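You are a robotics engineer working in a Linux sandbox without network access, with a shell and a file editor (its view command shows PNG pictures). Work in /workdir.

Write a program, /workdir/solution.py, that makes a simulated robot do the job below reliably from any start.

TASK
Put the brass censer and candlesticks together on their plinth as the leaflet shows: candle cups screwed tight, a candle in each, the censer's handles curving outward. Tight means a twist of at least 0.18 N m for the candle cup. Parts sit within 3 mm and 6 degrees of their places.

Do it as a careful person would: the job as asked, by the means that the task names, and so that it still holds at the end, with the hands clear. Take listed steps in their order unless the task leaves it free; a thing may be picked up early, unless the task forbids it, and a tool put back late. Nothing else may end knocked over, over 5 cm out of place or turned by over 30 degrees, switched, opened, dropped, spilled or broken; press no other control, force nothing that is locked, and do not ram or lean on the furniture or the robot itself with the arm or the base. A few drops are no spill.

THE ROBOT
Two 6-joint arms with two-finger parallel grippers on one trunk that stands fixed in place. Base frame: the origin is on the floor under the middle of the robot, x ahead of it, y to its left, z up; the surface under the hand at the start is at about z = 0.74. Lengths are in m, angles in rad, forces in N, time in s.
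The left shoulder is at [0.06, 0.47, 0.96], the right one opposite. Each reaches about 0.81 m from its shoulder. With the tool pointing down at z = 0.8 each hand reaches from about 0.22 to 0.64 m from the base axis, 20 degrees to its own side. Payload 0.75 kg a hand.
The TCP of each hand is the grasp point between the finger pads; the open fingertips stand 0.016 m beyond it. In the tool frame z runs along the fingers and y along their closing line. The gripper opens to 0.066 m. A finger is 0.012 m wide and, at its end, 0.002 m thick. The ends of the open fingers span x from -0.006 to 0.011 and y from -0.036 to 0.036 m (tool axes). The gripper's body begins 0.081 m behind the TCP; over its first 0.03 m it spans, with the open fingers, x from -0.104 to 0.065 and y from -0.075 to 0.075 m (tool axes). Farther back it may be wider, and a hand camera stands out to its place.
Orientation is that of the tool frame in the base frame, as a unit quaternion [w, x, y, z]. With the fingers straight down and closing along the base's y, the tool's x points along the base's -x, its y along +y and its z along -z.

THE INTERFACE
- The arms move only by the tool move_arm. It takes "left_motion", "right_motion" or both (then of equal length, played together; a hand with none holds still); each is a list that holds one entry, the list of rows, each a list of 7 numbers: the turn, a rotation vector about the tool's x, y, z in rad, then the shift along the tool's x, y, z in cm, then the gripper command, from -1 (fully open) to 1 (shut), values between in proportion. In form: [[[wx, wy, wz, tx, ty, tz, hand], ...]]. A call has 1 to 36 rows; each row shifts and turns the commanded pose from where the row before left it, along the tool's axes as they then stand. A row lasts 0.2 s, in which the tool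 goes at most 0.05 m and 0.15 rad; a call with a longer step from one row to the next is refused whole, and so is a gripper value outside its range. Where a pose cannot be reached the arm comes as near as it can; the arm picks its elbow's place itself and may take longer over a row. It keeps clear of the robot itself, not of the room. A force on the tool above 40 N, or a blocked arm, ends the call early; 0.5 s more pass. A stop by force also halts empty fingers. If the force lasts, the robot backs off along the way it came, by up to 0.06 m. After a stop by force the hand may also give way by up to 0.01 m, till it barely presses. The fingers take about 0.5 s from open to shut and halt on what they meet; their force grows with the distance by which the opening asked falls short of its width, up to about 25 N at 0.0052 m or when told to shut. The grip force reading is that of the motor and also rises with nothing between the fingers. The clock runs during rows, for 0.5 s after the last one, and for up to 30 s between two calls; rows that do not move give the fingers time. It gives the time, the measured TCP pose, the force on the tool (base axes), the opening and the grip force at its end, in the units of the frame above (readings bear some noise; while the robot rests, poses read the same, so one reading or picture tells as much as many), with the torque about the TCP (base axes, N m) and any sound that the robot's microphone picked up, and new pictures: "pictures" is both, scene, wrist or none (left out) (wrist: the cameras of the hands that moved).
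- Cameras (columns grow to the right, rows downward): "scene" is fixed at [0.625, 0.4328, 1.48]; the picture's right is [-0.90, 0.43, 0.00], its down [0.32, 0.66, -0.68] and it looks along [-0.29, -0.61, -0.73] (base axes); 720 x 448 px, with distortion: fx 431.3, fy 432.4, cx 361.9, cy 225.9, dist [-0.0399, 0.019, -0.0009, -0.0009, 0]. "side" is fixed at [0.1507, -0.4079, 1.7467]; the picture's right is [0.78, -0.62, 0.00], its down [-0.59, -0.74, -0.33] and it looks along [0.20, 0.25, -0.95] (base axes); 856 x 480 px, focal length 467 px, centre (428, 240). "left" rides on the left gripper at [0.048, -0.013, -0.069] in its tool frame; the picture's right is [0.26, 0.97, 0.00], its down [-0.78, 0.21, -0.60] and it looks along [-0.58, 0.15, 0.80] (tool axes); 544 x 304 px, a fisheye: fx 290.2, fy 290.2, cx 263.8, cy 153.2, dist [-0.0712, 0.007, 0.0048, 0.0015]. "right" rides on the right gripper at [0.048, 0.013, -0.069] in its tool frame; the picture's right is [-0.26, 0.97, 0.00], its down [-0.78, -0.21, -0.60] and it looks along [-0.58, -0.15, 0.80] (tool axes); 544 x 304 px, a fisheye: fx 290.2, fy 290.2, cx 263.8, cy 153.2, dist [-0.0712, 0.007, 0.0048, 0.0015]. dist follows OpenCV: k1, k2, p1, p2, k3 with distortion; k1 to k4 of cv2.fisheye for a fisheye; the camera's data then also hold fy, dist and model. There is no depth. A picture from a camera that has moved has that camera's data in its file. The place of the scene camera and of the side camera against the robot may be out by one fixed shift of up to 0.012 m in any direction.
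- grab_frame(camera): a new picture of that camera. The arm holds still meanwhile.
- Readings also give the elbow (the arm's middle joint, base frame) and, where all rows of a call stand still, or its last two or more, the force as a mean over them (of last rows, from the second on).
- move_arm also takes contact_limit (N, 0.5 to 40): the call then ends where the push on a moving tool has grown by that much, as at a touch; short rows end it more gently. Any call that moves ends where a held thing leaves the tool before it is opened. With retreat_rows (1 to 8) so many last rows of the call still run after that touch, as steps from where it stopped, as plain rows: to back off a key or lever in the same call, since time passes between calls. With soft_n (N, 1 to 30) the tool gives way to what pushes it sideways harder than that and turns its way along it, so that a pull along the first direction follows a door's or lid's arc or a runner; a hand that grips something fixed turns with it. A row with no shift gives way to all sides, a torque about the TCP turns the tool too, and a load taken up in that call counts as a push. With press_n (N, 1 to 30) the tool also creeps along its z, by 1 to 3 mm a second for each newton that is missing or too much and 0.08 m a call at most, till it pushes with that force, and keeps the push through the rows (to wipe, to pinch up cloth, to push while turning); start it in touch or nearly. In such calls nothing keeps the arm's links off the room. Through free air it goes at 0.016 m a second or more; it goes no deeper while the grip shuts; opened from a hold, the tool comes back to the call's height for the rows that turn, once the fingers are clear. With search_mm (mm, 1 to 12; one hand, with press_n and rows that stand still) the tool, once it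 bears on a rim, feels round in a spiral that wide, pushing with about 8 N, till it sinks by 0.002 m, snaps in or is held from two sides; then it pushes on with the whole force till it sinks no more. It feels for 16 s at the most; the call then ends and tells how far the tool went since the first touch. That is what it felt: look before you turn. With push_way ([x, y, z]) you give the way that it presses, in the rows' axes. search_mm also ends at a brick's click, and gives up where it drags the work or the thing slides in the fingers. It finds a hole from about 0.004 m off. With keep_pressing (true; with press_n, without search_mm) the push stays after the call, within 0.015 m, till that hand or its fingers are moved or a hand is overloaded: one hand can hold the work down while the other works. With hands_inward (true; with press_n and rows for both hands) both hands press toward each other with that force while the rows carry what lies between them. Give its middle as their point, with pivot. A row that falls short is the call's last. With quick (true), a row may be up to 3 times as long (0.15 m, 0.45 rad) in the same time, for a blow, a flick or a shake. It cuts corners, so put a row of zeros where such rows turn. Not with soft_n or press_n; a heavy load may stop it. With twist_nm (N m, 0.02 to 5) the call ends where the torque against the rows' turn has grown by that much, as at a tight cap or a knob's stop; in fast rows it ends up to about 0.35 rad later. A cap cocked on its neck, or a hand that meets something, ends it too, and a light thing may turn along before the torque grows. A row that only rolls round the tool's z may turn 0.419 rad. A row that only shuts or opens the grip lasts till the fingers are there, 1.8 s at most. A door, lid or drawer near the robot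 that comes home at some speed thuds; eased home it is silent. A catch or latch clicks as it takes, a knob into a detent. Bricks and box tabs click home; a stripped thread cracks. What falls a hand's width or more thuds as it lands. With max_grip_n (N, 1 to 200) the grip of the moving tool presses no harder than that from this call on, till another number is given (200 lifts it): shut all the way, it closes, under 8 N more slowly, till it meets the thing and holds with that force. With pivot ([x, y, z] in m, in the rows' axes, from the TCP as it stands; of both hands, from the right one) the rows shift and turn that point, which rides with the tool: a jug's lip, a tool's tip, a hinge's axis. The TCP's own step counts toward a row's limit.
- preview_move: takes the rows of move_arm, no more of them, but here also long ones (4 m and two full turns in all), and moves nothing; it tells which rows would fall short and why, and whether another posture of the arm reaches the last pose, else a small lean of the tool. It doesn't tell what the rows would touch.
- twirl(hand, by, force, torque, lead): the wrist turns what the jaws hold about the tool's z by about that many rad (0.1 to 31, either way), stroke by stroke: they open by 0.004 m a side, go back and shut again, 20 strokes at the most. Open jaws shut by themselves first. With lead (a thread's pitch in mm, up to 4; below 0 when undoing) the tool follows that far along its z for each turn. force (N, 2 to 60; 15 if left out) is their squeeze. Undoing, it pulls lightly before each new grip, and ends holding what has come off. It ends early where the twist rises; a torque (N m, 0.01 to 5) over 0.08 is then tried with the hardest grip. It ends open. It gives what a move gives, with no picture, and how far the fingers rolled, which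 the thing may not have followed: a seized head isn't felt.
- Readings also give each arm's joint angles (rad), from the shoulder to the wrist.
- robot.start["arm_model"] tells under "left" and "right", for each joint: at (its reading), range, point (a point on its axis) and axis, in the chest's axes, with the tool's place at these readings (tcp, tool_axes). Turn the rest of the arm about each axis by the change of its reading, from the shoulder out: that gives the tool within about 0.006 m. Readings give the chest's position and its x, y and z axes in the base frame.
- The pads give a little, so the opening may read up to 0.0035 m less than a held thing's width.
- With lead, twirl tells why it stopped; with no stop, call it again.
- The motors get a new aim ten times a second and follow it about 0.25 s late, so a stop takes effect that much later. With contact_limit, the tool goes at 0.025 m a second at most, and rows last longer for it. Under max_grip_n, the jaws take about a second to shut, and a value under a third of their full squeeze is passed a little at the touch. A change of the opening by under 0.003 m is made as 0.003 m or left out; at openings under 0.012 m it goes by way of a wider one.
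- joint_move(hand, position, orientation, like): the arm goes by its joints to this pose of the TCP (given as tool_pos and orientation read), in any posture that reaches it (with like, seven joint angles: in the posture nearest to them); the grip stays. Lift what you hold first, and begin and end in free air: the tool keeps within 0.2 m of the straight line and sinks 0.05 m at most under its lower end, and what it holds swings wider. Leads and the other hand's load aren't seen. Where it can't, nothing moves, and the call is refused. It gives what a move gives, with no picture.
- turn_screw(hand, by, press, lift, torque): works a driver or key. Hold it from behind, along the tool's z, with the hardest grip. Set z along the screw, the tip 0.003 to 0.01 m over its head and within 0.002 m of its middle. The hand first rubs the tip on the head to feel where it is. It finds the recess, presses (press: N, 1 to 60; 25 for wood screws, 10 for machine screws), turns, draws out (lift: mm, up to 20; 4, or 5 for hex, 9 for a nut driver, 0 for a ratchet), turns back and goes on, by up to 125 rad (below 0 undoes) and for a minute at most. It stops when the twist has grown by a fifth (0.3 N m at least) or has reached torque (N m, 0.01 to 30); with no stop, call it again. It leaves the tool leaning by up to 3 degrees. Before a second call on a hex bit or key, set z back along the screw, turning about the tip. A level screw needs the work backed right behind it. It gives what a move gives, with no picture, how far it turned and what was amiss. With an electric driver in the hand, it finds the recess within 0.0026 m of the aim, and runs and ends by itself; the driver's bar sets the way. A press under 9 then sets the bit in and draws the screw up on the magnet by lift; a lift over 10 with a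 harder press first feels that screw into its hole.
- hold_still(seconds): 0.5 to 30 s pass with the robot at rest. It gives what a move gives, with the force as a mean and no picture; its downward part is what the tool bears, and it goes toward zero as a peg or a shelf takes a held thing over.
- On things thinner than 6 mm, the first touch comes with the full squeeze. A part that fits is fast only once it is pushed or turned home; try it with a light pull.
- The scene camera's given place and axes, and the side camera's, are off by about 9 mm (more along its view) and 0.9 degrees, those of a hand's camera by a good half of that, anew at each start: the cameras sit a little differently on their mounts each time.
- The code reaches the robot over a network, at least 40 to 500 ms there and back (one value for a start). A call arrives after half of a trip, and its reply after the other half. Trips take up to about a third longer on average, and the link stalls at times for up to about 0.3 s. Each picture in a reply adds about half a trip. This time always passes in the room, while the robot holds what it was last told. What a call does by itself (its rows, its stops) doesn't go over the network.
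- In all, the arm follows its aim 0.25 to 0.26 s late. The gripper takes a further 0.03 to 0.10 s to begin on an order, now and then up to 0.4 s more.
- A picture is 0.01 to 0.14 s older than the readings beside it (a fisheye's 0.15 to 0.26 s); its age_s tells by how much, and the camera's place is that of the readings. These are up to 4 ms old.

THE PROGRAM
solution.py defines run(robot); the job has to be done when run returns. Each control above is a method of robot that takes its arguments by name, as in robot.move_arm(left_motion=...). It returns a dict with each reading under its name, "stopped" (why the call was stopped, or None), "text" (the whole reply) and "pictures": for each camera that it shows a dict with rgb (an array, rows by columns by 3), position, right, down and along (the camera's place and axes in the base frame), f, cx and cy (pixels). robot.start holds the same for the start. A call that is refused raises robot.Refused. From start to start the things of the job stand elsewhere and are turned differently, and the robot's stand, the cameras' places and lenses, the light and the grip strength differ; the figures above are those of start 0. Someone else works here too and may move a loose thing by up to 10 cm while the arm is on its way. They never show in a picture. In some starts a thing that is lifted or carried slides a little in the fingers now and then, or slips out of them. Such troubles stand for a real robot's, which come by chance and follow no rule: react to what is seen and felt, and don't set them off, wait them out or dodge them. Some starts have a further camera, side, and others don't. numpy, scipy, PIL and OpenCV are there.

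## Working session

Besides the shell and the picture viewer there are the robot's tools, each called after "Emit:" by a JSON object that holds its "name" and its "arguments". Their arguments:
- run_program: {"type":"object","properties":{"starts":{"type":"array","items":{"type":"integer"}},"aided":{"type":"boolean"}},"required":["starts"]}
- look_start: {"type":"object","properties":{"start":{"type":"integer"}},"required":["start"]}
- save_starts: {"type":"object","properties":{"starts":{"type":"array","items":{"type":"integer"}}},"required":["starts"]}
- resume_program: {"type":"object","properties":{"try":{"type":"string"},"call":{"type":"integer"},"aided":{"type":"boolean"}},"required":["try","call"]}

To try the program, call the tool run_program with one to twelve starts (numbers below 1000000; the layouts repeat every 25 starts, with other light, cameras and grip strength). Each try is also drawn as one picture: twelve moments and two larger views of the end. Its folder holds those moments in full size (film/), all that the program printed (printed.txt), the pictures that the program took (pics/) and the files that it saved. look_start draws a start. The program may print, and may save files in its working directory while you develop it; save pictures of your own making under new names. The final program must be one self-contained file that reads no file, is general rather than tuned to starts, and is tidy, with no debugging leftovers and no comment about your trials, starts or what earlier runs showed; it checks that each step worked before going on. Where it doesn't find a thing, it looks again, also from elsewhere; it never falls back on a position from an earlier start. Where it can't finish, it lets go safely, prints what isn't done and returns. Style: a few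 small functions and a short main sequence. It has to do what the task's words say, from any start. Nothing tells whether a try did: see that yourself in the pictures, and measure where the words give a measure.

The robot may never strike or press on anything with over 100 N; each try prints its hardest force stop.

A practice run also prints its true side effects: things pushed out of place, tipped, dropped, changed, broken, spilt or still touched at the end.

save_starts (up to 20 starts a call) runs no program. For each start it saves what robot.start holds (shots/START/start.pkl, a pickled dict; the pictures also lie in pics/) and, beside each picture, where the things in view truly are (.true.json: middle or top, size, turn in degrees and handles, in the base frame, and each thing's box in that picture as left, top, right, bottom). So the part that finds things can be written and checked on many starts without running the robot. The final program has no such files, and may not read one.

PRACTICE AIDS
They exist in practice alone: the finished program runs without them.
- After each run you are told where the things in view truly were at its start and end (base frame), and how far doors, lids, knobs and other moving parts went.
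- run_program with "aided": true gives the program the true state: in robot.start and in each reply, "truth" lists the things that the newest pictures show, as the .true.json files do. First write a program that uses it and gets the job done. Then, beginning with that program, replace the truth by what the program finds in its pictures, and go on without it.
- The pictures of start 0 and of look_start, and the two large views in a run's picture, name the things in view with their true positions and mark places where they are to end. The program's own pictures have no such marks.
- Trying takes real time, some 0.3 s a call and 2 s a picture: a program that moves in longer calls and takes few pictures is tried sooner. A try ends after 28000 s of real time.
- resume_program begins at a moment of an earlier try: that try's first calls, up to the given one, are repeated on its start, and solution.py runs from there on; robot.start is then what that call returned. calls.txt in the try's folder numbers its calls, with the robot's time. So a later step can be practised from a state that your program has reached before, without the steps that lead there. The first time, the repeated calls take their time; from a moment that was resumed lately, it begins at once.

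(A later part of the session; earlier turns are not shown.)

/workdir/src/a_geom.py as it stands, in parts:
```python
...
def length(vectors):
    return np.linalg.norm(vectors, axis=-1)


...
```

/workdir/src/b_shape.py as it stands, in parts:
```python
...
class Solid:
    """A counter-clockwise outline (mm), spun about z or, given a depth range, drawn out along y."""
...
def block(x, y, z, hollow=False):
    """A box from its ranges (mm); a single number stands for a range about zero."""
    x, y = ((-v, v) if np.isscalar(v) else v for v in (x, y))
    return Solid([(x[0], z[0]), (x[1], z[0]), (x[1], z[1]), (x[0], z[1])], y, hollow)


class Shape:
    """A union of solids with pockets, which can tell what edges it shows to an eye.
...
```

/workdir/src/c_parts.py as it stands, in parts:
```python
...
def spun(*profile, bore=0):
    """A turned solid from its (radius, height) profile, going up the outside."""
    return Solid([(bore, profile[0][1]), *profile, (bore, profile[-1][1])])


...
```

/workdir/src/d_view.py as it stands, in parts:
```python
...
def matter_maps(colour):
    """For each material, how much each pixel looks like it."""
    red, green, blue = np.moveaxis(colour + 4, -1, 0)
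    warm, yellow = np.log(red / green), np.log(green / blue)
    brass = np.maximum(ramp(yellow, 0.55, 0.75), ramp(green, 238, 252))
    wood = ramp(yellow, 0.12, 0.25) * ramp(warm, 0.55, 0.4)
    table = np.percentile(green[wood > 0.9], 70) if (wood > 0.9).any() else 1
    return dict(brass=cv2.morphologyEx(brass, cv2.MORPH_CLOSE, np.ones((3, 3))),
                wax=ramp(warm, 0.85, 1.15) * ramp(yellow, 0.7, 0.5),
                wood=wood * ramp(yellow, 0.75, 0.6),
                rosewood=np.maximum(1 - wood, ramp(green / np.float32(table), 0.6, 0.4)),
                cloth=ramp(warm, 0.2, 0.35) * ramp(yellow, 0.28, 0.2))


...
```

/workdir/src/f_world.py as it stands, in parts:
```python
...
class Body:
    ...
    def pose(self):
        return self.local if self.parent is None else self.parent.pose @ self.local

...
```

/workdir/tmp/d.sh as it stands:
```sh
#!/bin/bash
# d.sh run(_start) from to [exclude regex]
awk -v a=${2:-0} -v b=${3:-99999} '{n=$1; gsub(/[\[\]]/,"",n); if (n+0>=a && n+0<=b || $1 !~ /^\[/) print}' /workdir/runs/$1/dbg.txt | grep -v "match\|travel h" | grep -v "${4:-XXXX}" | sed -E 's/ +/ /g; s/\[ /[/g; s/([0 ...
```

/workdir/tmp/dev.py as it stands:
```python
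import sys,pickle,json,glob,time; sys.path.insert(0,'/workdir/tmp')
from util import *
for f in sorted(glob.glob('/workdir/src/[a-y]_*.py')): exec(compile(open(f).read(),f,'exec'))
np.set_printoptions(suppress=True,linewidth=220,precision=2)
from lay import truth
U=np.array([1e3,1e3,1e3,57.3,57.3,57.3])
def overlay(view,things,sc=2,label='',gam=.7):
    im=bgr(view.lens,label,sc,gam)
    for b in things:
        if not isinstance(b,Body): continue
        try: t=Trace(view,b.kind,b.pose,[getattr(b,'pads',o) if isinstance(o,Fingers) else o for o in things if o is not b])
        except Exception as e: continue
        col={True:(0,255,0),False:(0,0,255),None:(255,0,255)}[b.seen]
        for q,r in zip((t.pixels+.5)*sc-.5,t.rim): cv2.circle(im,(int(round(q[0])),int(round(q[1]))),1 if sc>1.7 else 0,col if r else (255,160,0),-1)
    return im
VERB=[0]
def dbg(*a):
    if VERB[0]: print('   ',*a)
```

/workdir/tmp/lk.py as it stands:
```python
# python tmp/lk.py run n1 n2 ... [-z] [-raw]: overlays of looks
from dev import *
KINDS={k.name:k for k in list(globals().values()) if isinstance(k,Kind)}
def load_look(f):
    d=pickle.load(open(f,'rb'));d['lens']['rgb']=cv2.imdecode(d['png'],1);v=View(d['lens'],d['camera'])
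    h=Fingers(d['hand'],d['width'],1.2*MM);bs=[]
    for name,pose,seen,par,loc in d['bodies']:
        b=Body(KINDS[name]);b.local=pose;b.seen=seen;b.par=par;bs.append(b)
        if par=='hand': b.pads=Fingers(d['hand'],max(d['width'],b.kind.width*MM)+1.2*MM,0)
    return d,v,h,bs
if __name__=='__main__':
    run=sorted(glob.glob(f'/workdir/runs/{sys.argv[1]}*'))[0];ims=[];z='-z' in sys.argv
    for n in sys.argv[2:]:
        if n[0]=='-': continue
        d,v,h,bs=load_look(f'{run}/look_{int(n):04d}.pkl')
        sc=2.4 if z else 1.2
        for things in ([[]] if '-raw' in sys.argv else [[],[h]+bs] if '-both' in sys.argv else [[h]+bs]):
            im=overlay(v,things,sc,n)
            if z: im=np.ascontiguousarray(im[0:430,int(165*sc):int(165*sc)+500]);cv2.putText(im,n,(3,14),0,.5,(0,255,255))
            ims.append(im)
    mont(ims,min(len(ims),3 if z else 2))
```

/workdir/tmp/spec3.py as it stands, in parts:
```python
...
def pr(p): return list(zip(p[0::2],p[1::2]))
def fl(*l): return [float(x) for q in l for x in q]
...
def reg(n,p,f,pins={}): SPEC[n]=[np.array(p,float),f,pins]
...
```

View /workdir/tmp/a.png

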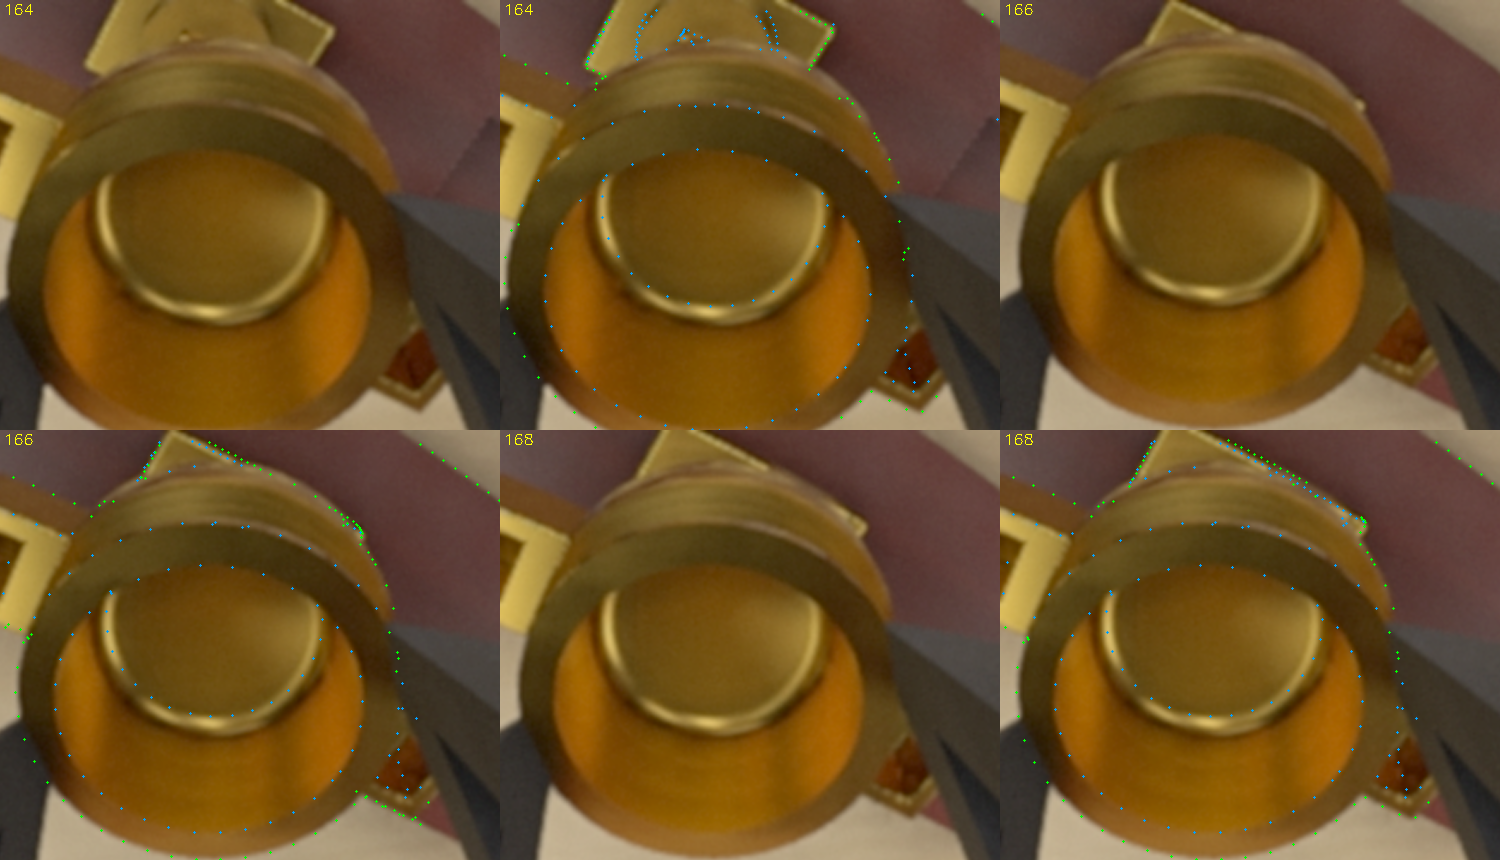

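```bash
cd /workdir; tmp/d.sh 019_start1 1278 1396 "line\|firm" | sed -E 's/ (lid|bowl|fini|hand|pan|foot|stem|pede|plin)[+!][0-9]+\/[0-9]+//g' | head -120
```

```text
[1278] look l [-0.5 0.6 0.7 -0.6 -0.1 -0.6] cand+80/83 cand+69/47
[1280] look l [0. -0.7 -1. 0.1 -0. -0. ] rack+85/95 cand+76/65 cand+73/48
[1282] look l [0.3 -0.2 -0.2 0.1 0. -0. ] rack+85/95 cand+76/64 cand+71/45
[1283] pick off [0.2 -0.2 3.7 ]
[1285] closed 14.8 10.2
[1286] MOVED candle [1.8 -1.8 6.5 -2.0 -1.9 -0.0] 36
[1286] look l [-0.4 0.2 0.4 -0.1 0.2 -0. ] rack+85/97 cand+72/56 cand+73/47
[1288] look l [-0.5 0.7 -0.1 -0.1 -0.1 -0.2] cand+75/59 cand+69/51
[1288] in hand True [-2.4 -0.3 -6.2 0.2 -1.6 -0.0] 14.8
[1291] look l [-0.3 0.3 -0.1 0.2 0.1 -0. ] cand+73/79 cand+85/82
[1293] look l [-0.3 0.1 0.1 0. -0. -0. ] cand+75/80 cand+86/83
[1295] look l [-0. 0.2 -0.1 -0. 0. -0. ] cand+75/75 cand+86/86
[1297] down [-0.5 0.1 11.2 -0.4 0.1 0.2] [1. 6. -9. -5. 6. 2.]
[1298] down [-0.7 0.3 10.8 -0.4 0.1 0.2] [1. 8. -9. -5. 6. 2.]
[1299] down [-1.6 3.2 6.6 0.2 0.4 0.1] [1. 2. -9. -5. 2. 2.]
[1300] down [-1.7 3.0 5.9 0.2 0.4 0.1] [1. 6. -9. -5. 2. 2.]
[1301] down [-1.9 3.5 4.8 0.4 0.1 0.1] [-1. 10. -9. 1. 4. -3.]
[1302] down [-1.9 3.3 4.9 0.4 0.1 0.1] [-1. 8. -7. 1. 2. -3.]
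[1303] down [-1.9 3.2 4.8 0.4 0.1 0.1] [-1. 9. -7. 1. 2. -3.]
[1305] look l [0.2 -0. 0.2 0. 0.2 -0. ] cand+76/81 cand+87/89
[1305] lowered candle 0 [-1.6 4.1 4.8 0.7 0.4 0.5]
[1307] look l [0.3 -0.8 0.7 0.1 0.1 0.4] cand+75/82 cand+85/82
[1309] look l [-0.1 -0.3 -0.1 -0.1 -0.1 0.1] cand+86/85
[1309] plan right candle pitch 0 strain 0.1
[1315] look r [-0.4 -0.7 -0.1 0.1 -0.1 0.1] 
[1317] look r [0.3 0. -0.3 0.1 0. 0. ] 
[1319] look r [0.1 -0.1 -0.3 0.1 -0. 0. ] cand+80/86
[1321] look r [-0.1 0.2 0.1 -0.1 0. -0. ] cand+80/88
[1324] pick off [-0.8 -0.3 -0.9]
[1326] closed 15.2 9.6
[1327] look r [0. 0. 0. 0. 0. 0.] cand+72/62
[1329] look r [-0.2 -0.1 -0.2 0.1 -0.1 -0. ] cand+81/87
[1329] in hand True [-1.4 -0.8 -0.0 0.6 0.1 0.0] 15.2
[1333] MOVED candle [3.2 1.9 -2.6 1.3 -2.1 -0.1] 43
[1333] look r [-0.4 0. -0.1 0. 0.1 0.3] cand+67/62
[1335] look r [0.4 0.1 0.2 -0.1 -0. 0.1] cand+70/63
[1337] look r [0.2 -0.2 0.3 -0. 0.1 0.1] cand+68/63 pan
[1339] look r [-0. 0.1 -0.2 -0. -0. -0.1] ca
[1342] down [1.2 0.5 14.4 -0.0 0.2 -0.1] [0. 3. -2. -2. 3. -2.]
[1343] down [0.8 -0.1 12.1 -0.2 0.3 -0.1] [0. 6. -4. -2. 4. -2.]
[1344] down [1.1 0.1 12.0 -0.2 0.2 -0.1] [0. 10. -4. -2. 6. 0.]
[1345] down [1.2 0.1 11.9 -0.2 0.2 -0.1] [2. 12. -2. -2. 4. 0.]
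[1347] look r [-0. 0.2 0.1 -0. 0.1 0.1] cand
[1347] lowered candle 0 [1.2 0.2 11.9 -0.6 0.6 -0.1]
[1349] look r [-0. -0. -0.1 0.1 -0.1 0. ] cand+66/64
[1351] look r [0.3 0. 0. -0. -0. 0.1] cand+66/66
[1356] down [-1.8 -1.7 12.9 -0.7 0.6 0.2] [-1. 1. -4. 2. -5. -0.]
[1357] down [-1.8 -1.7 11.9 -0.8 0.5 0.2] [-1. 8. -4. 2. -5. -0.]
[1358] down [-1.5 -1.1 11.8 -0.7 0.6 0.2] [-1. 14. -4. 2. -1. -0.]
[1360] look r [-0.1 -0.1 -0. -0. -0. -0. ] cand+69/69
[1360] lowered candle 1 [-1.4 -1.4 11.9 -1.1 0.8 0.2]
[1362] look r [-0.1 0. 0.1 -0. -0. 0. ] cand+66/73
[1364] look r [0.2 0. 0.1 -0. 0. 0. ] cand+64/68
[1371] down [0.5 -0.3 13.7 -0.4 0.1 0.0] [1. 2. -7. 3. 2. -1.]
[1372] down [0.9 -0.0 12.2 -0.4 0.2 0.0] [1. 4. -7. 3. 7. -1.]
[1373] down [0.9 -0.0 12.2 -0.4 0.2 0.0] [1. 10. -7. 3. 6. -1.]
[1374] down [1.3 0.4 11.9 -0.5 0.3 -0.0] [1. 11. -3. 3. 4. -1.]
[1376] look r [-0.2 0.1 -0. -0. 0. -0. ] cand+62/57
[1376] lowered candle 2 [1.6 0.6 11.8 -1.0 0.6 -0.0]
[1378] look r [-0.1 0.1 -0. 0. -0. -0. ] cand+61/61
[1380] MOVED candle [-0.5 -0.7 -5.6 -0.1 0.0 0. ] 73
[1380] look r [0.1 -0. 0. -0. -0. 0. ] cand+59/52
[1383] down [0.6 0.6 8.6 -0.2 0.2 -0.3] [-1. 3. -3. 0. 6. -5.]
[1384] down [3.2 2.9 6. 0.3 -0.2 0.1] [1. -0. 7. -2. 3. 4.]
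[1385] down [4.2 4.0 4.6 0.7 -0.5 -0.2] [1. -0. 10. -2. 3. -5.]
[1386] down [3.1 2.7 2.9 0.5 -0.4 -0.2] [1. 2. 4. 1. 6. -2.]
[1387] down [2.3 1.5 2.6 0.2 -0.3 -0.1] [1. 10. 4. 2. 1. -2.]
[1388] down [2.3 1.7 2.0 0.2 -0.3 0.2] [-1. 13. 3. 2. 2. 5.]
[1390] look r [0.3 0.1 0. -0. 0.1 0. ] cand+57/56
[1390] lowered candle 3 [1.9 1.0 1.4 -0.9 0.5 0.3 ]
[1392] look r [-0.1 -0.1 0.2 0.1 -0. -0.1] cand!31/8 cand+84/76
[1394] look r [0.3 -0. -0.3 0. 0.1 0. ] cand!38/0
[1396] look r [-0.2 0.6 -0.2 -0.1 -0. -0. ] cand!46/0
[1396] TROUBLE the candle has not stayed where it was put
[1396] state saved candle
```

```bash
cd /workdir/tmp; python lk.py 019_start1 1329 1339 1347 1376 1380 1390 -z
```

```text
(no output)
```

View /workdir/tmp/a.png

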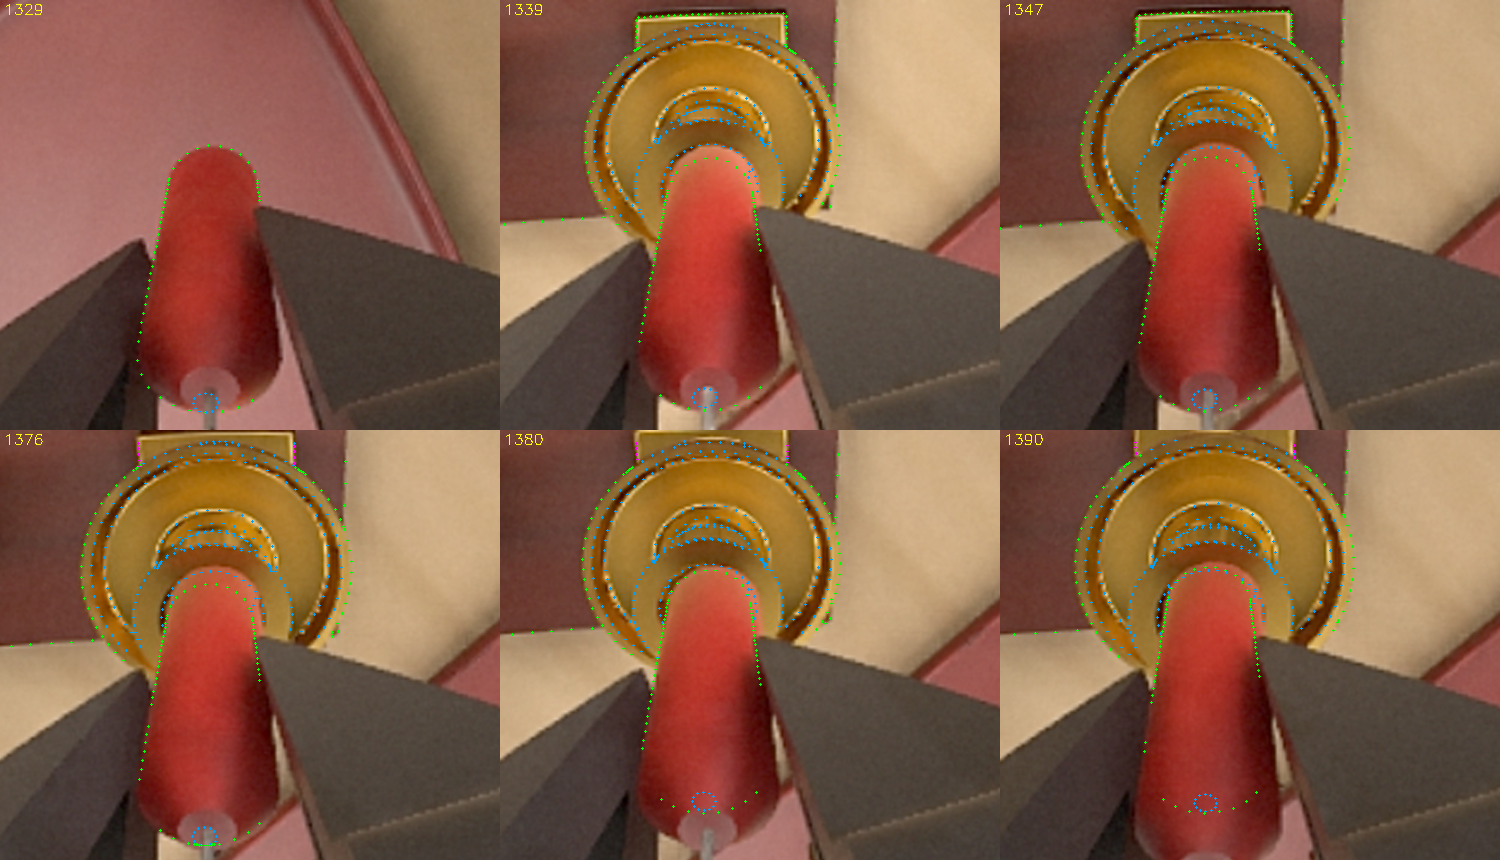

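```bash
cd /workdir/tmp; cat ba3.py; cat spec3.py | head -60; cat ba3v.py
```

```text
from looks import *
import scipy.sparse as sp, scipy.sparse.linalg as spl, os
exec(open('/workdir/tmp/spec3.py').read())
P0={n:s[0].copy() for n,s in SPEC.items()}
def build():
    SHd={}
    for n,(p,f,_) in SPEC.items():
        s=f(p);s.edges();KINDS[n].shape=s;SHd[n]=[]
        for e in np.eye(len(p)):
            for h in (1e-5,-1e-5):
                t=f(p+h*e)
                if t.all_edges.shape==s.all_edges.shape and t.bands.shape==s.bands.shape: break
            else: t=s
            t.real=s.real;SHd[n].append((t,h))
    return SHd
def gather(runs):
    looks,eps=[],[]
    for r in runs:
        folder=glob.glob(f'/workdir/runs/{r}*')[0];marks=[int(f[-8:-4]) for f in glob.glob(folder+'/state_*.pkl')];cur={};prev={};cyc=None
        for d in all_looks([r]):
            c=sum(m<d['n'] for m in marks)
            if c!=cyc: cur={};cyc=c
            if r=='018' and 1174<d['n']<1270 or r=='016' and 236<d['n']<260: continue
            if not any(b[2] for b in d['bodies']): continue
            L=dict(file=d['file'],lens=d['lens'],png=d['png'],cam=d['camera'].copy(),cam0=d['camera'],hand=inverse(d['camera'])@d['hand'],width=d['width'],eps=[],prev=None,hidden=[])
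            p=prev.get(d['side'])
            if p is not None and d['n']-p[1]<8: L['prev']=p[0];L['rel']=inverse(looks[p[0]]['cam0'])@d['before']
            prev[d['side']]=(len(looks),d['n'])
            held=any(b[3]=='hand' for b in d['bodies'])
            for i,(nm,pose,seen,par,loc) in enumerate(d['bodies']):
                key=(i,nm);e=cur.get(key);inhand=par=='hand'
                if par is None and length(pose[:3,3]-loc[:3,3])>1e-6: cur.pop(key,None);continue
                p2=inverse(d['camera'])@pose if inhand else pose
                if e is None or eps[e]['inhand']!=inhand or length(eps[e]['pose0'][:3,3]-p2[:3,3])>.008 or inhand and eps[e]['side']!=d['side']:
                    z=None
                    if not inhand:
                        if par is None: z=.74 if nm=='plinth' or length(pose[:2,3]-[.278,-.04])<.02 else .744
                        elif d['bodies'][par][0].endswith('rack'): z=.747 if nm=='candle' else .7465
                        else: z=SEATZ.get(nm)
                        if z and abs(z-pose[2,3])>.006: z=None
                    e=cur[key]=len(eps);eps.append(dict(name=nm,pose=p2.copy(),pose0=p2,inhand=inhand,z=z,side=d['side'],n=0))
                L['eps'].append((e,bool(seen) and length(pose[:3,3]-d['camera'][:3,3])<(.38 if nm=='plinth' else .28)))
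            looks.append(L)
    # old low side views
    cams,B,_=pickle.load(open('/workdir/tmp/ba.pkl','rb'));NM={'cup':'candle cup','foot':'candlestick foot','pan':'drip pan','rack':'handle rack','crack':'candle rack'};ids=[]
    for n,p,*_ in B:
        n=NM.get(n,n)
        if n=='candle rack': p=p@frame(turn=UP*np.pi/2)
        ids.append(len(eps));eps.append(dict(name=n,pose=p.copy(),pose0=p,inhand=False,z={'plinth':.74,'candle':.747,'handle':.7465}.get(n,.744),n=0))
    for k,f in enumerate(('003_start0','005_start25')):
        R=pickle.load(open(f'/workdir/runs/{f}/log.pkl','rb'));R=R[1] if k else R
        for i,r in enumerate(R):
            if (k,i) in cams:
                pic=r['pictures'][r['hand']];cam=cams[k,i];w,*xyz=r[r['hand']+'_orientation'];read=frame(r[r['hand']+'_tool_pos'],Rotation.from_quat([*xyz,w]).as_matrix())
                cr=frame(pic['position'],Rotation.from_matrix(np.array([pic[q] for q in('right','down','along')]).T).as_matrix())
                looks.append(dict(file=f'old{k}:{i}',lens={a:b for a,b in pic.items() if a!='rgb'},png=cv2.imencode('.png',pic['rgb'])[1],cam=cam.copy(),cam0=cam,hand=inverse(cr)@read,width=.060,prev=None,margin=5*MM,
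                    eps=[(e,length(eps[e]['pose'][:3,3]-cam[:3,3])<(.42 if eps[e]['name']=='plinth' else .3)) for e in ids]))
    return looks,eps
def scene(L,eps):
    v=View(dict(L['lens'],rgb=cv2.imdecode(L['png'],1)),L['cam']);bs=[]
    for e,use in L['eps']:
        b=Body(KINDS[eps[e]['name']]);b.local=L['cam']@eps[e]['pose'] if eps[e]['inhand'] else eps[e]['pose'];b.e=e;b.use=use;b.seen=True;bs.append(b)
    return v,bs
def linear(L,eps,SHd,reach):
    v,bs=scene(L,eps);out=[];H=L['cam']@L['hand']
    for b in bs:
        if not b.use: continue
        k=b.kind;sh=k.shape;T=b.pose;eye=apply(inverse(T),v.eye);P,Tn,O,con,cre=sh.outline(eye)
        keep=np.flatnonzero((con|cre)&v.shows(apply(T,P)));keep=keep[::1+len(keep)//400]
        if len(keep)<12: continue
        keep=keep[~sh.hides(eye,P[keep])]
        f=Fingers(H,max(L['width'],k.width*MM)+1.2*MM,0) if eps[b.e]['inhand'] else Fingers(H,L['width'],L.get('margin',1.2*MM))
        keep=keep[~hidden(v.eye,apply(T,P[keep]),[f]+[o for o in bs if o is not b])]
        if len(keep)<12: continue
        X=apply(T,P[keep]);u=v.project(X);S=np.stack([v.project(X+1e-5*a)-u for a in np.eye(3)],-1)/1e-5
        nn=unit(np.einsum('nij,nj->ni',S,Tn[keep]@T[:3,:3].T))[:,::-1]*[1,-1];G=np.einsum('ni,nij->nj',nn,S)
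        off,st=v.steps(u,nn,reach)
        Js=np.stack([((s.outline(eye)[0][keep]-P[keep])@T[:3,:3].T*G).sum(1)/h for s,h in SHd[k.name]],1)
        Jb=np.c_[G,np.cross(X-T[:3,3],G)];Jc=-np.c_[G,np.cross(X-v.eye,G)]
        if eps[b.e]['inhand']: R=L['cam'][:3,:3];Jb=Jb@block_diag(R,R);Jc=0*Jc
        out.append((b.e,k.name,np.c_[Jc,Jb,Js].astype(np.float32),off.astype(np.float32),st.astype(np.float32),np.where(con[keep],1,.5)/max(1,len(keep)/100)*(eps[b.e].get('w',.3) if eps[b.e]['inhand'] else 1)))
    return out
def solve(looks,eps,blurs):
    SHd=build();nc,nb=6*len(looks),6*len(eps);so={};n=nc+nb
    for k,s in SPEC.items(): so[k]=n;n+=len(s[0])
    blocks=[]
    for i,L in enumerate(looks):
        for e,nm,J,off,st,w in linear(L,eps,SHd,max(3,round(2.5*blurs[0]))):
            blocks.append((np.r_[6*i:6*i+6,nc+6*e:nc+6*e+6,so[nm]:so[nm]+len(SPEC[nm][0])],J,off,st,w,nm))
    I,Jx,V=[],[],[];g0=np.zeros(n)
    def add(idx,H,g,into=None):
        a,b,c,gg=into or (I,Jx,V,g0);a.append(np.repeat(idx,len(idx)));b.append(np.tile(idx,len(idx)));c.append(H.ravel());gg[idx]+=g
    for i,L in enumerate(looks):
        W=np.linalg.inv(spread_of(3,1));idx=np.arange(6*i,6*i+6);add(idx,W,W@gap(L['cam0'],L['cam']))
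        if L['prev'] is not None:
            j=L['prev'];A=looks[j]['cam'];m=gap(L['rel'],np.eye(4));d,t=length(m[:3]),length(m[3:])
            W=np.linalg.inv(spread_of(.4+15*d+3*t,.12+2*d+.6*t));J=np.c_[np.eye(6),-carried(L['cam'][:3,3]-A[:3,3])]
            add(np.r_[idx,6*j:6*j+6],J.T@W@J,J.T@W@gap(A@L['rel'],L['cam']))
    for e,E in enumerate(eps):
        if E['inhand']: W=np.linalg.inv(E.get('S',spread_of(2,1.5)));goal=E['pose0']
        else:
            W=np.linalg.inv(spread_of(np.array([5,5,.4 if E['z'] else 4]),np.array([.2,.2,5]) if E['z'] else 2));goal=frame([*E['pose0'][:2,3],E['z'] or E['pose0'][2,3]],UP*heading(E['pose0']))
        add(np.arange(nc+6*e,nc+6*e+6),W,W@gap(goal,E['pose']))
    for k,(p,f,pins) in SPEC.items():
        goal=P0[k].copy();s=np.full(len(p),.4)
        for j,(val,sg) in pins.items(): goal[j]=val;s[j]=sg/4
        add(np.arange(so[k],so[k]+len(p)),np.diag(1/s**2),(goal-p)/s**2)
    x=np.zeros(n)
    for blur in blurs:
        into=(list(I),list(Jx),list(V),g0.copy());stat={}
        for idx,J,off,st,w,nm in blocks:
            pull=st*np.exp(-.5*((off-(J@x[idx])[:,None])/blur)**2);met=pull.sum(1)/(pull.sum(1)+.1);Wt=J.T*met*w/(.5*blur)**2
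            add(idx,Wt@J,Wt@((pull*off).sum(1)/(pull.sum(1)+1e-9)),into);stat.setdefault(nm,[]).append(np.average(met,weights=w))
        H=sp.coo_matrix((np.concatenate(into[2]),(np.concatenate(into[0]),np.concatenate(into[1]))),shape=(n,n)).tocsc()
        x=spl.spsolve(H,into[3])
    for i,L in enumerate(looks): L['cam']=nudged(L['cam'],x[6*i:6*i+6])
    for e,E in enumerate(eps): E['pose']=nudged(E['pose'],x[nc+6*e:nc+6*e+6])
    for k in SPEC: SPEC[k][0]=SPEC[k][0]+np.clip(x[so[k]:so[k]+len(SPEC[k][0])],-1,1)
    print(blurs[-1],{k.split()[-1][:4]:int(np.mean(s)*100) for k,s in stat.items()},flush=True)
if __name__=='__main__':
    looks,eps=gather(sys.argv[1].split(','));print(len(looks),len(eps),flush=True)
    for blurs in ([2.5]*4+[2]*4,[2]*4+[1.5]*6,[1.5]*4+[1.2]*8,[1.2]*12,[1.2]*4+[1]*8,[1]*12):
        t=time.time();solve(looks,eps,blurs);print(time.time()-t,flush=True)
        pickle.dump((looks,eps,{k:s[0] for k,s in SPEC.items()}),open('/workdir/tmp/ba3.pkl','wb'))
    for k,s in SPEC.items(): print(k,s[0].round(1).tolist(),'\n   d',(s[0]-P0[k]).round(1).tolist())
# name: (params, builder, [(param index or callable, truth value, sigma)])
def pr(p): return list(zip(p[0::2],p[1::2]))
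def fl(*l): return [float(x) for q in l for x in q]
SPEC={}
def reg(n,p,f,pins={}): SPEC[n]=[np.array(p,float),f,pins]
reg('plinth',[155.5,52,6,123,155,55.5,16,29.5,22.5,20,86.5,137.2,25.4],lambda p:Shape(block(p[0],p[1],(p[2],26)),block((-p[4],-p[3]),p[5],(0,p[6])),block((p[3],p[4]),p[5],(0,p[6])),
    block(p[7],p[8],(p[9],26),True),block((-p[11],-p[10]),p[12],(p[9],26),True),block((p[10],p[11]),p[12],(p[9],26),True),pitch=4,polished=False),{9:(20,.3)})
reg('pedestal',[28.7,21.7,14.5,21,7.3,4.3,46]+fl((20,16.5),(13,22),(13,28),(17.3,34)),lambda p:Shape(block(p[0],p[1],(0,p[2])),spun((p[3],p[2]),*pr(p[7:])),block(p[4],p[5],(p[-1],p[6])),pitch=2),{6:(46,.3),14:(34,.3),0:(29,.3),1:(22,.3)})
reg('bowl',[46.7,8.8,17.6,35,34.3,43.2,5.3,20.5]+fl((16.6,0),(18,3.5),(27.5,13.7),(29.8,23),(29.5,31.3),(24.2,40.8),(26.9,50),(21,50),(20.5,15)),lambda p:Shape(spun(*pr(p[8:])),
    block((-p[0],-25),p[1],p[2:4]),block((25,p[0]),p[1],p[2:4]),block((-p[5],-p[4]),p[6],(p[7],p[3]),True),block((p[4],p[5]),p[6],(p[7],p[3]),True),pitch=2),{0:(47,.3),7:(20.5,.3),9:(0,.01),21:(50,.2),23:(50,.2),14:(30,.4)})
reg('handle',[5.6]+fl((-4,0),(4,0),(3.5,22.5),(5.2,34.7),(12.9,43.3),(18.7,53),(13.9,58.5),(3,49.9),(-3.5,34.8),(-4,22.5)),lambda p:Shape(Solid(pr(p[1:]),(-p[0],p[0]))),{2:(0,.01),4:(0,.01),1:(-4,.3),3:(4,.3),14:(58.8,.5)})
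reg('lid',fl((18,0),(18,6),(26.3,6),(26.3,13.8),(21.7,20.9),(8.5,27.2),(8.3,31),(2.3,31),(2.3,42)),lambda p:Shape(spun(*pr(p)),pitch=2),{1:(0,.01),3:(6,.2),5:(6,.2),13:(31,.3),15:(31,.3),17:(42,.3),4:(26.4,.3)})
reg('finial',fl((7.8,0),(7.5,2),(5.5,4),(8.5,7.5),(10.6,13.8),(7,23),(1.1,32)),lambda p:Shape(spun(*pr(p))),{1:(0,.01),13:(32,.4),8:(10.5,.3)})
reg('candlestick foot',[24.8,14.2,22,3,104]+fl((21.9,16.6),(15.9,19.9),(16.5,27)),lambda p:Shape(block(p[0],p[0],(0,p[1])),spun((p[2],p[1]),*pr(p[5:]),(p[3],p[-1]),(p[3],p[4])),pitch=2),{0:(25,.3),4:(104,.3),10:(27,.3)})
reg('stem',[3.6]+fl((9.5,0),(10.5,1.7),(8.1,5.1),(13.7,14.3),(13.9,19.1),(13.2,24.2),(6.3,40.7),(8.4,46.7),(10.6,50.6),(7.5,53),(9.5,56)),lambda p:Shape(spun(*pr(p[1:]),bore=p[0])),{2:(0,.01),22:(56,.2),9:(14,.3)})
reg('drip pan',[3.4]+fl((10,0),(27,1),(28.8,12),(26.3,12),(25.6,5.8),(12.6,5.8),(11.6,10.3)),lambda p:Shape(spun(*pr(p[1:]),bore=p[0]),pitch=2.5),{2:(0,.01),6:(12,.2),8:(12,.2),5:(29,.3)})
reg('candle cup',fl((9,0),(9.5,1.4),(8.1,3),(11.5,9.4),(12.1,24.2),(13.2,28.7),(8.6,28.7),(8.6,12.5)),lambda p:Shape(spun(*pr(p))),{1:(0,.01),11:(28.7,.2),13:(28.7,.2),10:(13,.3)})
reg('candle',fl((8,0),(8,53.5),(3,60)),lambda p:Shape(spun(*pr(p)),pitch=2,polished=False),{1:(0,.01),0:(8,.3),5:(60,.5)})
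reg('handle rack',[13.9,49.6,17.4],lambda p:Shape(block(p[0],p[1],(0,p[2])),pitch=3,polished=False))
reg('candle rack',[15,50,14.3],lambda p:Shape(block(p[0],p[1],(0,p[2])),pitch=3,polished=False))
SEATZ={'pedestal':.760,'bowl':.794,'handle':.8145,'lid':.838,'finial':.869,'candlestick foot':.760,'stem':.787,'drip pan':.843}
from ba3 import *
looks,eps,PS=pickle.load(open('/workdir/tmp/ba3.pkl','rb'))
for k in SPEC: SPEC[k][0]=PS[k];KINDS[k].shape=SPEC[k][1](PS[k])
def crop2(L,e,over=True,n=300):
    v,bs=scene(L,eps);b=[b for b in bs if b.e==e][0];u=v.project(b.dots);c=(u.min(0)+u.max(0))/2;w=max(u.max(0)-u.min(0))*.58+4;sc=n/(2*w)
    M=np.array([[sc,0,n/2-sc*c[0]],[0,sc,n/2-sc*c[1]]]);im=cv2.warpAffine(bgr(v.lens,'',1,.7),M,(n,n),flags=cv2.INTER_CUBIC)
    t=Trace(v,b.kind,b.pose,[Fingers(L['cam']@L['hand'],L['width'],0)]+[o for o in bs if o is not b],most=1000)
    for q,r in zip(t.pixels@M[:,:2].T+M[:,2],t.rim): cv2.circle(im,(int(round(q[0])),int(round(q[1]))),1 if over else 0,(0,255,0) if r else (255,160,0),-1)
    return im
if __name__=='__main__':
  ims=[]
  for name in sys.argv[1:]:
    name=[k for k in KINDS if k.endswith(name)][0];C=[]
    for L in looks:
        v=View.__new__(View);v.lens=L['lens'];v.pose=L['cam'];v.size=np.array([544,304]);h=Fingers(L['cam']@L['hand'],L['width'],0)
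        for e,use in L['eps']:
            if use and eps[e]['name']==name:
                pose=L['cam']@eps[e]['pose'] if eps[e]['inhand'] else eps[e]['pose'];k=KINDS[name];P=apply(pose,k.shape.dots);r=v.eye-apply(pose,k.shape.middle)
                C.append(((v.shows(P)&~h.hides(v.eye,P)).mean()**4/length(r),np.degrees(np.arctan2(r[2],length(r[:2]))),L,e))
    for lo,hi in ((0,25),(25,38),(38,50),(50,62),(62,90)):
        x=max([x for x in C if lo<=x[1]<hi] or C,key=lambda x:x[0]);ims.append(crop2(x[2],x[3]))
  mont(ims,5)
```

```bash
cd /workdir/tmp; cat looks.py; python - <<'E'
import re
s=open('spec3.py').read()
s=s[:s.index("reg('plinth'")]+'''
reg('plinth',[155.4,52,4.8,119.2,156.3,55.9,10,29.8,22.6,20,86.9,137.8,25.6],lambda p:Shape(block(p[0],p[1],(p[2],26)),block((-p[4],-p[3]),p[5],(0,p[6])),block((p[3],p[4]),p[5],(0,p[6])),
    block(p[7],p[8],(p[9],26),True),block((-p[11],-p[10]),p[12],(p[9],26),True),block((p[10],p[11]),p[12],(p[9],26),True),pitch=4,polished=False),{9:(20,.3)})
reg('pedestal',[28.9,21.9,13.2,18.5,7.7,4.6,46.3]+fl((19.7,17.1),(12.7,22),(12.9,27.2),(17.5,33.7)),lambda p:Shape(block(p[0],p[1],(0,p[2])),spun((p[3],p[2]),*pr(p[7:])),block(p[4],p[5],(p[-1],p[6])),pitch=2),{6:(46,.3),14:(34,.3),0:(29,.3),1:(22,.3)})
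reg('bowl',[47,8.9,18.1,35.6,34.9,43.6,5.2,20.5]+fl((16.4,0),(17.9,3.3),(29.6,15.6),(30,23.2),(30,32.6),(24.8,41.8),(27.2,50),(21.5,50),(19.3,18.3)),lambda p:Shape(spun(*pr(p[8:])),
    block((-p[0],-25),p[1],p[2:4]),block((25,p[0]),p[1],p[2:4]),block((-p[5],-p[4]),p[6],(p[7],p[3]),True),block((p[4],p[5]),p[6],(p[7],p[3]),True),pitch=2),{0:(47,.3),7:(20.5,.3),9:(0,.01),21:(50,.2),23:(50,.2),14:(30,.4)})
reg('handle',[5.7,4.2,4.8,13.7]+fl((4,27.7),(8.6,39.3),(18.2,47.2),(20.1,54.3),(15.4,57.7),(3.6,49.9),(-3.1,33.7)),lambda p:Shape(block(p[1],p[2],(0,p[3])),Solid([(-4,p[3]),(4,p[3])]+pr(p[4:]),(-p[0],p[0]))),{13:(58.5,.5)})
reg('lid',fl((18.4,0),(18.1,6),(26.1,6),(26.4,15.3),(21.9,22.4),(9.3,28.2),(9.3,30.6),(2.4,30.6),(2.4,42.2)),lambda p:Shape(spun(*pr(p)),pitch=2),{1:(0,.01),3:(6,.2),5:(6,.2),13:(31,.3),15:(31,.3),17:(42,.3),4:(26.4,.3)})
reg('finial',fl((8.7,0),(8.5,2.3),(7.4,6.7),(8.5,8.3),(11.2,14.4),(7.5,23.1),(0.5,32.2)),lambda p:Shape(spun(*pr(p))),{1:(0,.01),13:(32,.4),8:(10.5,.3)})
reg('candlestick foot',[24.8,14.2,21.3,3,103.9]+fl((21.7,17.6),(16.6,20.8),(17.1,25.9)),lambda p:Shape(block(p[0],p[0],(0,p[1])),spun((p[2],p[1]),*pr(p[5:]),(p[3],p[-1]),(p[3],p[4])),pitch=2),{0:(25,.3),4:(104,.3),10:(27,.3)})
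reg('stem',[3.7]+fl((8,0),(11.4,2.4),(8.7,5.3),(13.8,14.3),(13.8,19.4),(13.2,24.7),(5.6,43.3),(8.4,47.3),(10.9,51.1),(8,53),(9.5,55.9)),lambda p:Shape(spun(*pr(p[1:]),bore=p[0])),{2:(0,.01),22:(56,.2),9:(14,.3)})
reg('drip pan',[3.7]+fl((10,0),(28.7,2.4),(29.1,12),(27,12),(25,6.5),(13.3,6.4),(11.1,9.9)),lambda p:Shape(spun(*pr(p[1:]),bore=p[0]),pitch=2.5),{2:(0,.01),6:(12,.2),8:(12,.2),5:(29,.3)})
reg('candle cup',fl((8,0),(10.5,2),(8.2,4.6),(12.1,10.2),(13.1,25.1),(14.3,28.6),(9.2,28.6),(8.3,14.9)),lambda p:Shape(spun(*pr(p))),{1:(0,.01),11:(28.7,.2),13:(28.7,.2)})
reg('candle',fl((8,0),(8,54),(2.8,60)),lambda p:Shape(spun(*pr(p)),pitch=2,polished=False),{1:(0,.01),0:(8,.3),5:(60,1)})
reg('handle rack',[14,50.2,17.6],lambda p:Shape(block(p[0],p[1],(0,p[2])),pitch=3,polished=False))
reg('candle rack',[15.1,50.1,14.2],lambda p:Shape(block(p[0],p[1],(0,p[2])),pitch=3,polished=False))
'''+s[s.index('SEATZ'):]
open('spec3.py','w').write(s)
s=open('ba3.py').read()
s=s.replace("            if r=='018' and","            if r=='019_start1' and (1285<d['n']<1306 or d['n']>1330 or 297<d['n']<330 or 100<d['n']<700 and d['n']%2) or r=='019_start3' and (91<d['n']<900 or d['n']>1160) or r=='019_start10' and (100<d['n']<640): continue\n            if r=='018' and")
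s=s.replace("folder=glob.glob(f'/workdir/runs/{r}*')[0]","folder=sorted(glob.glob(f'/workdir/runs/{r}*'))[0]")
s=s.replace("length(pose[:2,3]-[.278,-.04])<.02","pose[2,3]<.7422")
open('ba3.py','w').write(s)
E
```

```text
from lk import *
def all_looks(runs):
    L=[]
    for r in runs:
        for f in sorted(glob.glob(f'/workdir/runs/{r}*/look_*.pkl')):
            d=pickle.load(open(f,'rb'));d['file']=f;L.append(d)
    return L
def crop_of(f,i,over=True,n=370):
    d,v,h,bs=load_look(f);b=bs[i];u=v.project(b.dots);c=(u.min(0)+u.max(0))/2;w=max(u.max(0)-u.min(0))*.58+4;sc=n/(2*w)
    M=np.array([[sc,0,n/2-sc*c[0]],[0,sc,n/2-sc*c[1]]])
    im=cv2.warpAffine(bgr(v.lens,'',1,.7),M,(n,n),flags=cv2.INTER_CUBIC)
    if over:
        t=Trace(v,b.kind,b.pose,[getattr(b,'pads',h)]+[o for o in bs if o is not b],most=1000)
        for q,r in zip(t.pixels@M[:,:2].T+M[:,2],t.rim): cv2.circle(im,(int(round(q[0])),int(round(q[1]))),1,(0,255,0) if r else (255,160,0),-1)
    cv2.putText(im,f.split('/')[-2][:3]+':'+f[-8:-4],(3,14),0,.5,(0,255,255));return im
def best_views(L,name,count=4):
    C=[]
    for d in L:
        v=View.__new__(View);v.lens=d['lens'];v.pose=d['camera'];v.size=np.array([544,304]);h=Fingers(d['hand'],d['width'],0)
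        for i,(nm,pose,seen,par,loc) in enumerate(d['bodies']):
            if nm==name and seen:
                k=KINDS[nm];P=apply(pose,k.shape.dots);r=v.eye-apply(pose,k.shape.middle)
                vis=(v.shows(P)&~h.hides(v.eye,P)).mean()
                C.append((vis**3/length(r),np.degrees(np.arctan2(r[2],length(r[:2]))),d['file'],i,par))
    out=[]
    for lo,hi in ((0,50),(50,62),(62,74),(74,91))[:count]:
        c=[x for x in C if lo<=x[1]<hi] or C
        out.append(max(c,key=lambda x:x[0]))
    return out
if __name__=='__main__':
    L=all_looks(sys.argv[1].split(','));ims=[]
    for name in sys.argv[2:]:
        name=[k for k in KINDS if k.endswith(name)][0];B=best_views(L,name)
        ims+=[crop_of(x[2],x[3],False) for x in B]+[crop_of(x[2],x[3]) for x in B]
    mont(ims,4)
```

```bash
cd /workdir/tmp; sed -i "s#runs/{r}\*/look_#runs/{r}{\"\" if \"_\" in r else \"*\"}/look_#" looks.py; grep -n "look_" looks.py | head -2; sed -i 's/wax=ramp(warm, 0.85, 1.15)/wax=ramp(warm, 0.5, 1.15)/' ../src/d_view.py; cp ba3.pkl ba3_old.pkl; (OMP_NUM_THREADS=1 timeout 1500 python ba3.py 019_start1,019_start3,019_start10 > ba3.out 2>&1 &) ; sleep 60; cat ba3.out
```

```text
5:        for f in sorted(glob.glob(f'/workdir/runs/{r}{"" if "_" in r else "*"}/look_*.pkl')):
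590 728
2 {'plin': 87, 'bowl': 85, 'fini': 86, 'rack': 84, 'cup': 84, 'stem': 84, 'pan': 86, 'foot': 87, 'pede': 86, 'hand': 86, 'lid': 85, 'cand': 86}
18.45962381362915
1.5 {'plin': 86, 'bowl': 84, 'fini': 83, 'rack': 82, 'cup': 83, 'stem': 82, 'pan': 84, 'foot': 85, 'pede': 84, 'hand': 85, 'lid': 83, 'cand': 85}
17.299159049987793
1.2 {'plin': 85, 'bowl': 82, 'fini': 81, 'rack': 81, 'cup': 82, 'stem': 79, 'pan': 82, 'foot': 83, 'pede': 83, 'hand': 84, 'lid': 80, 'cand': 84}
17.939545154571533
```

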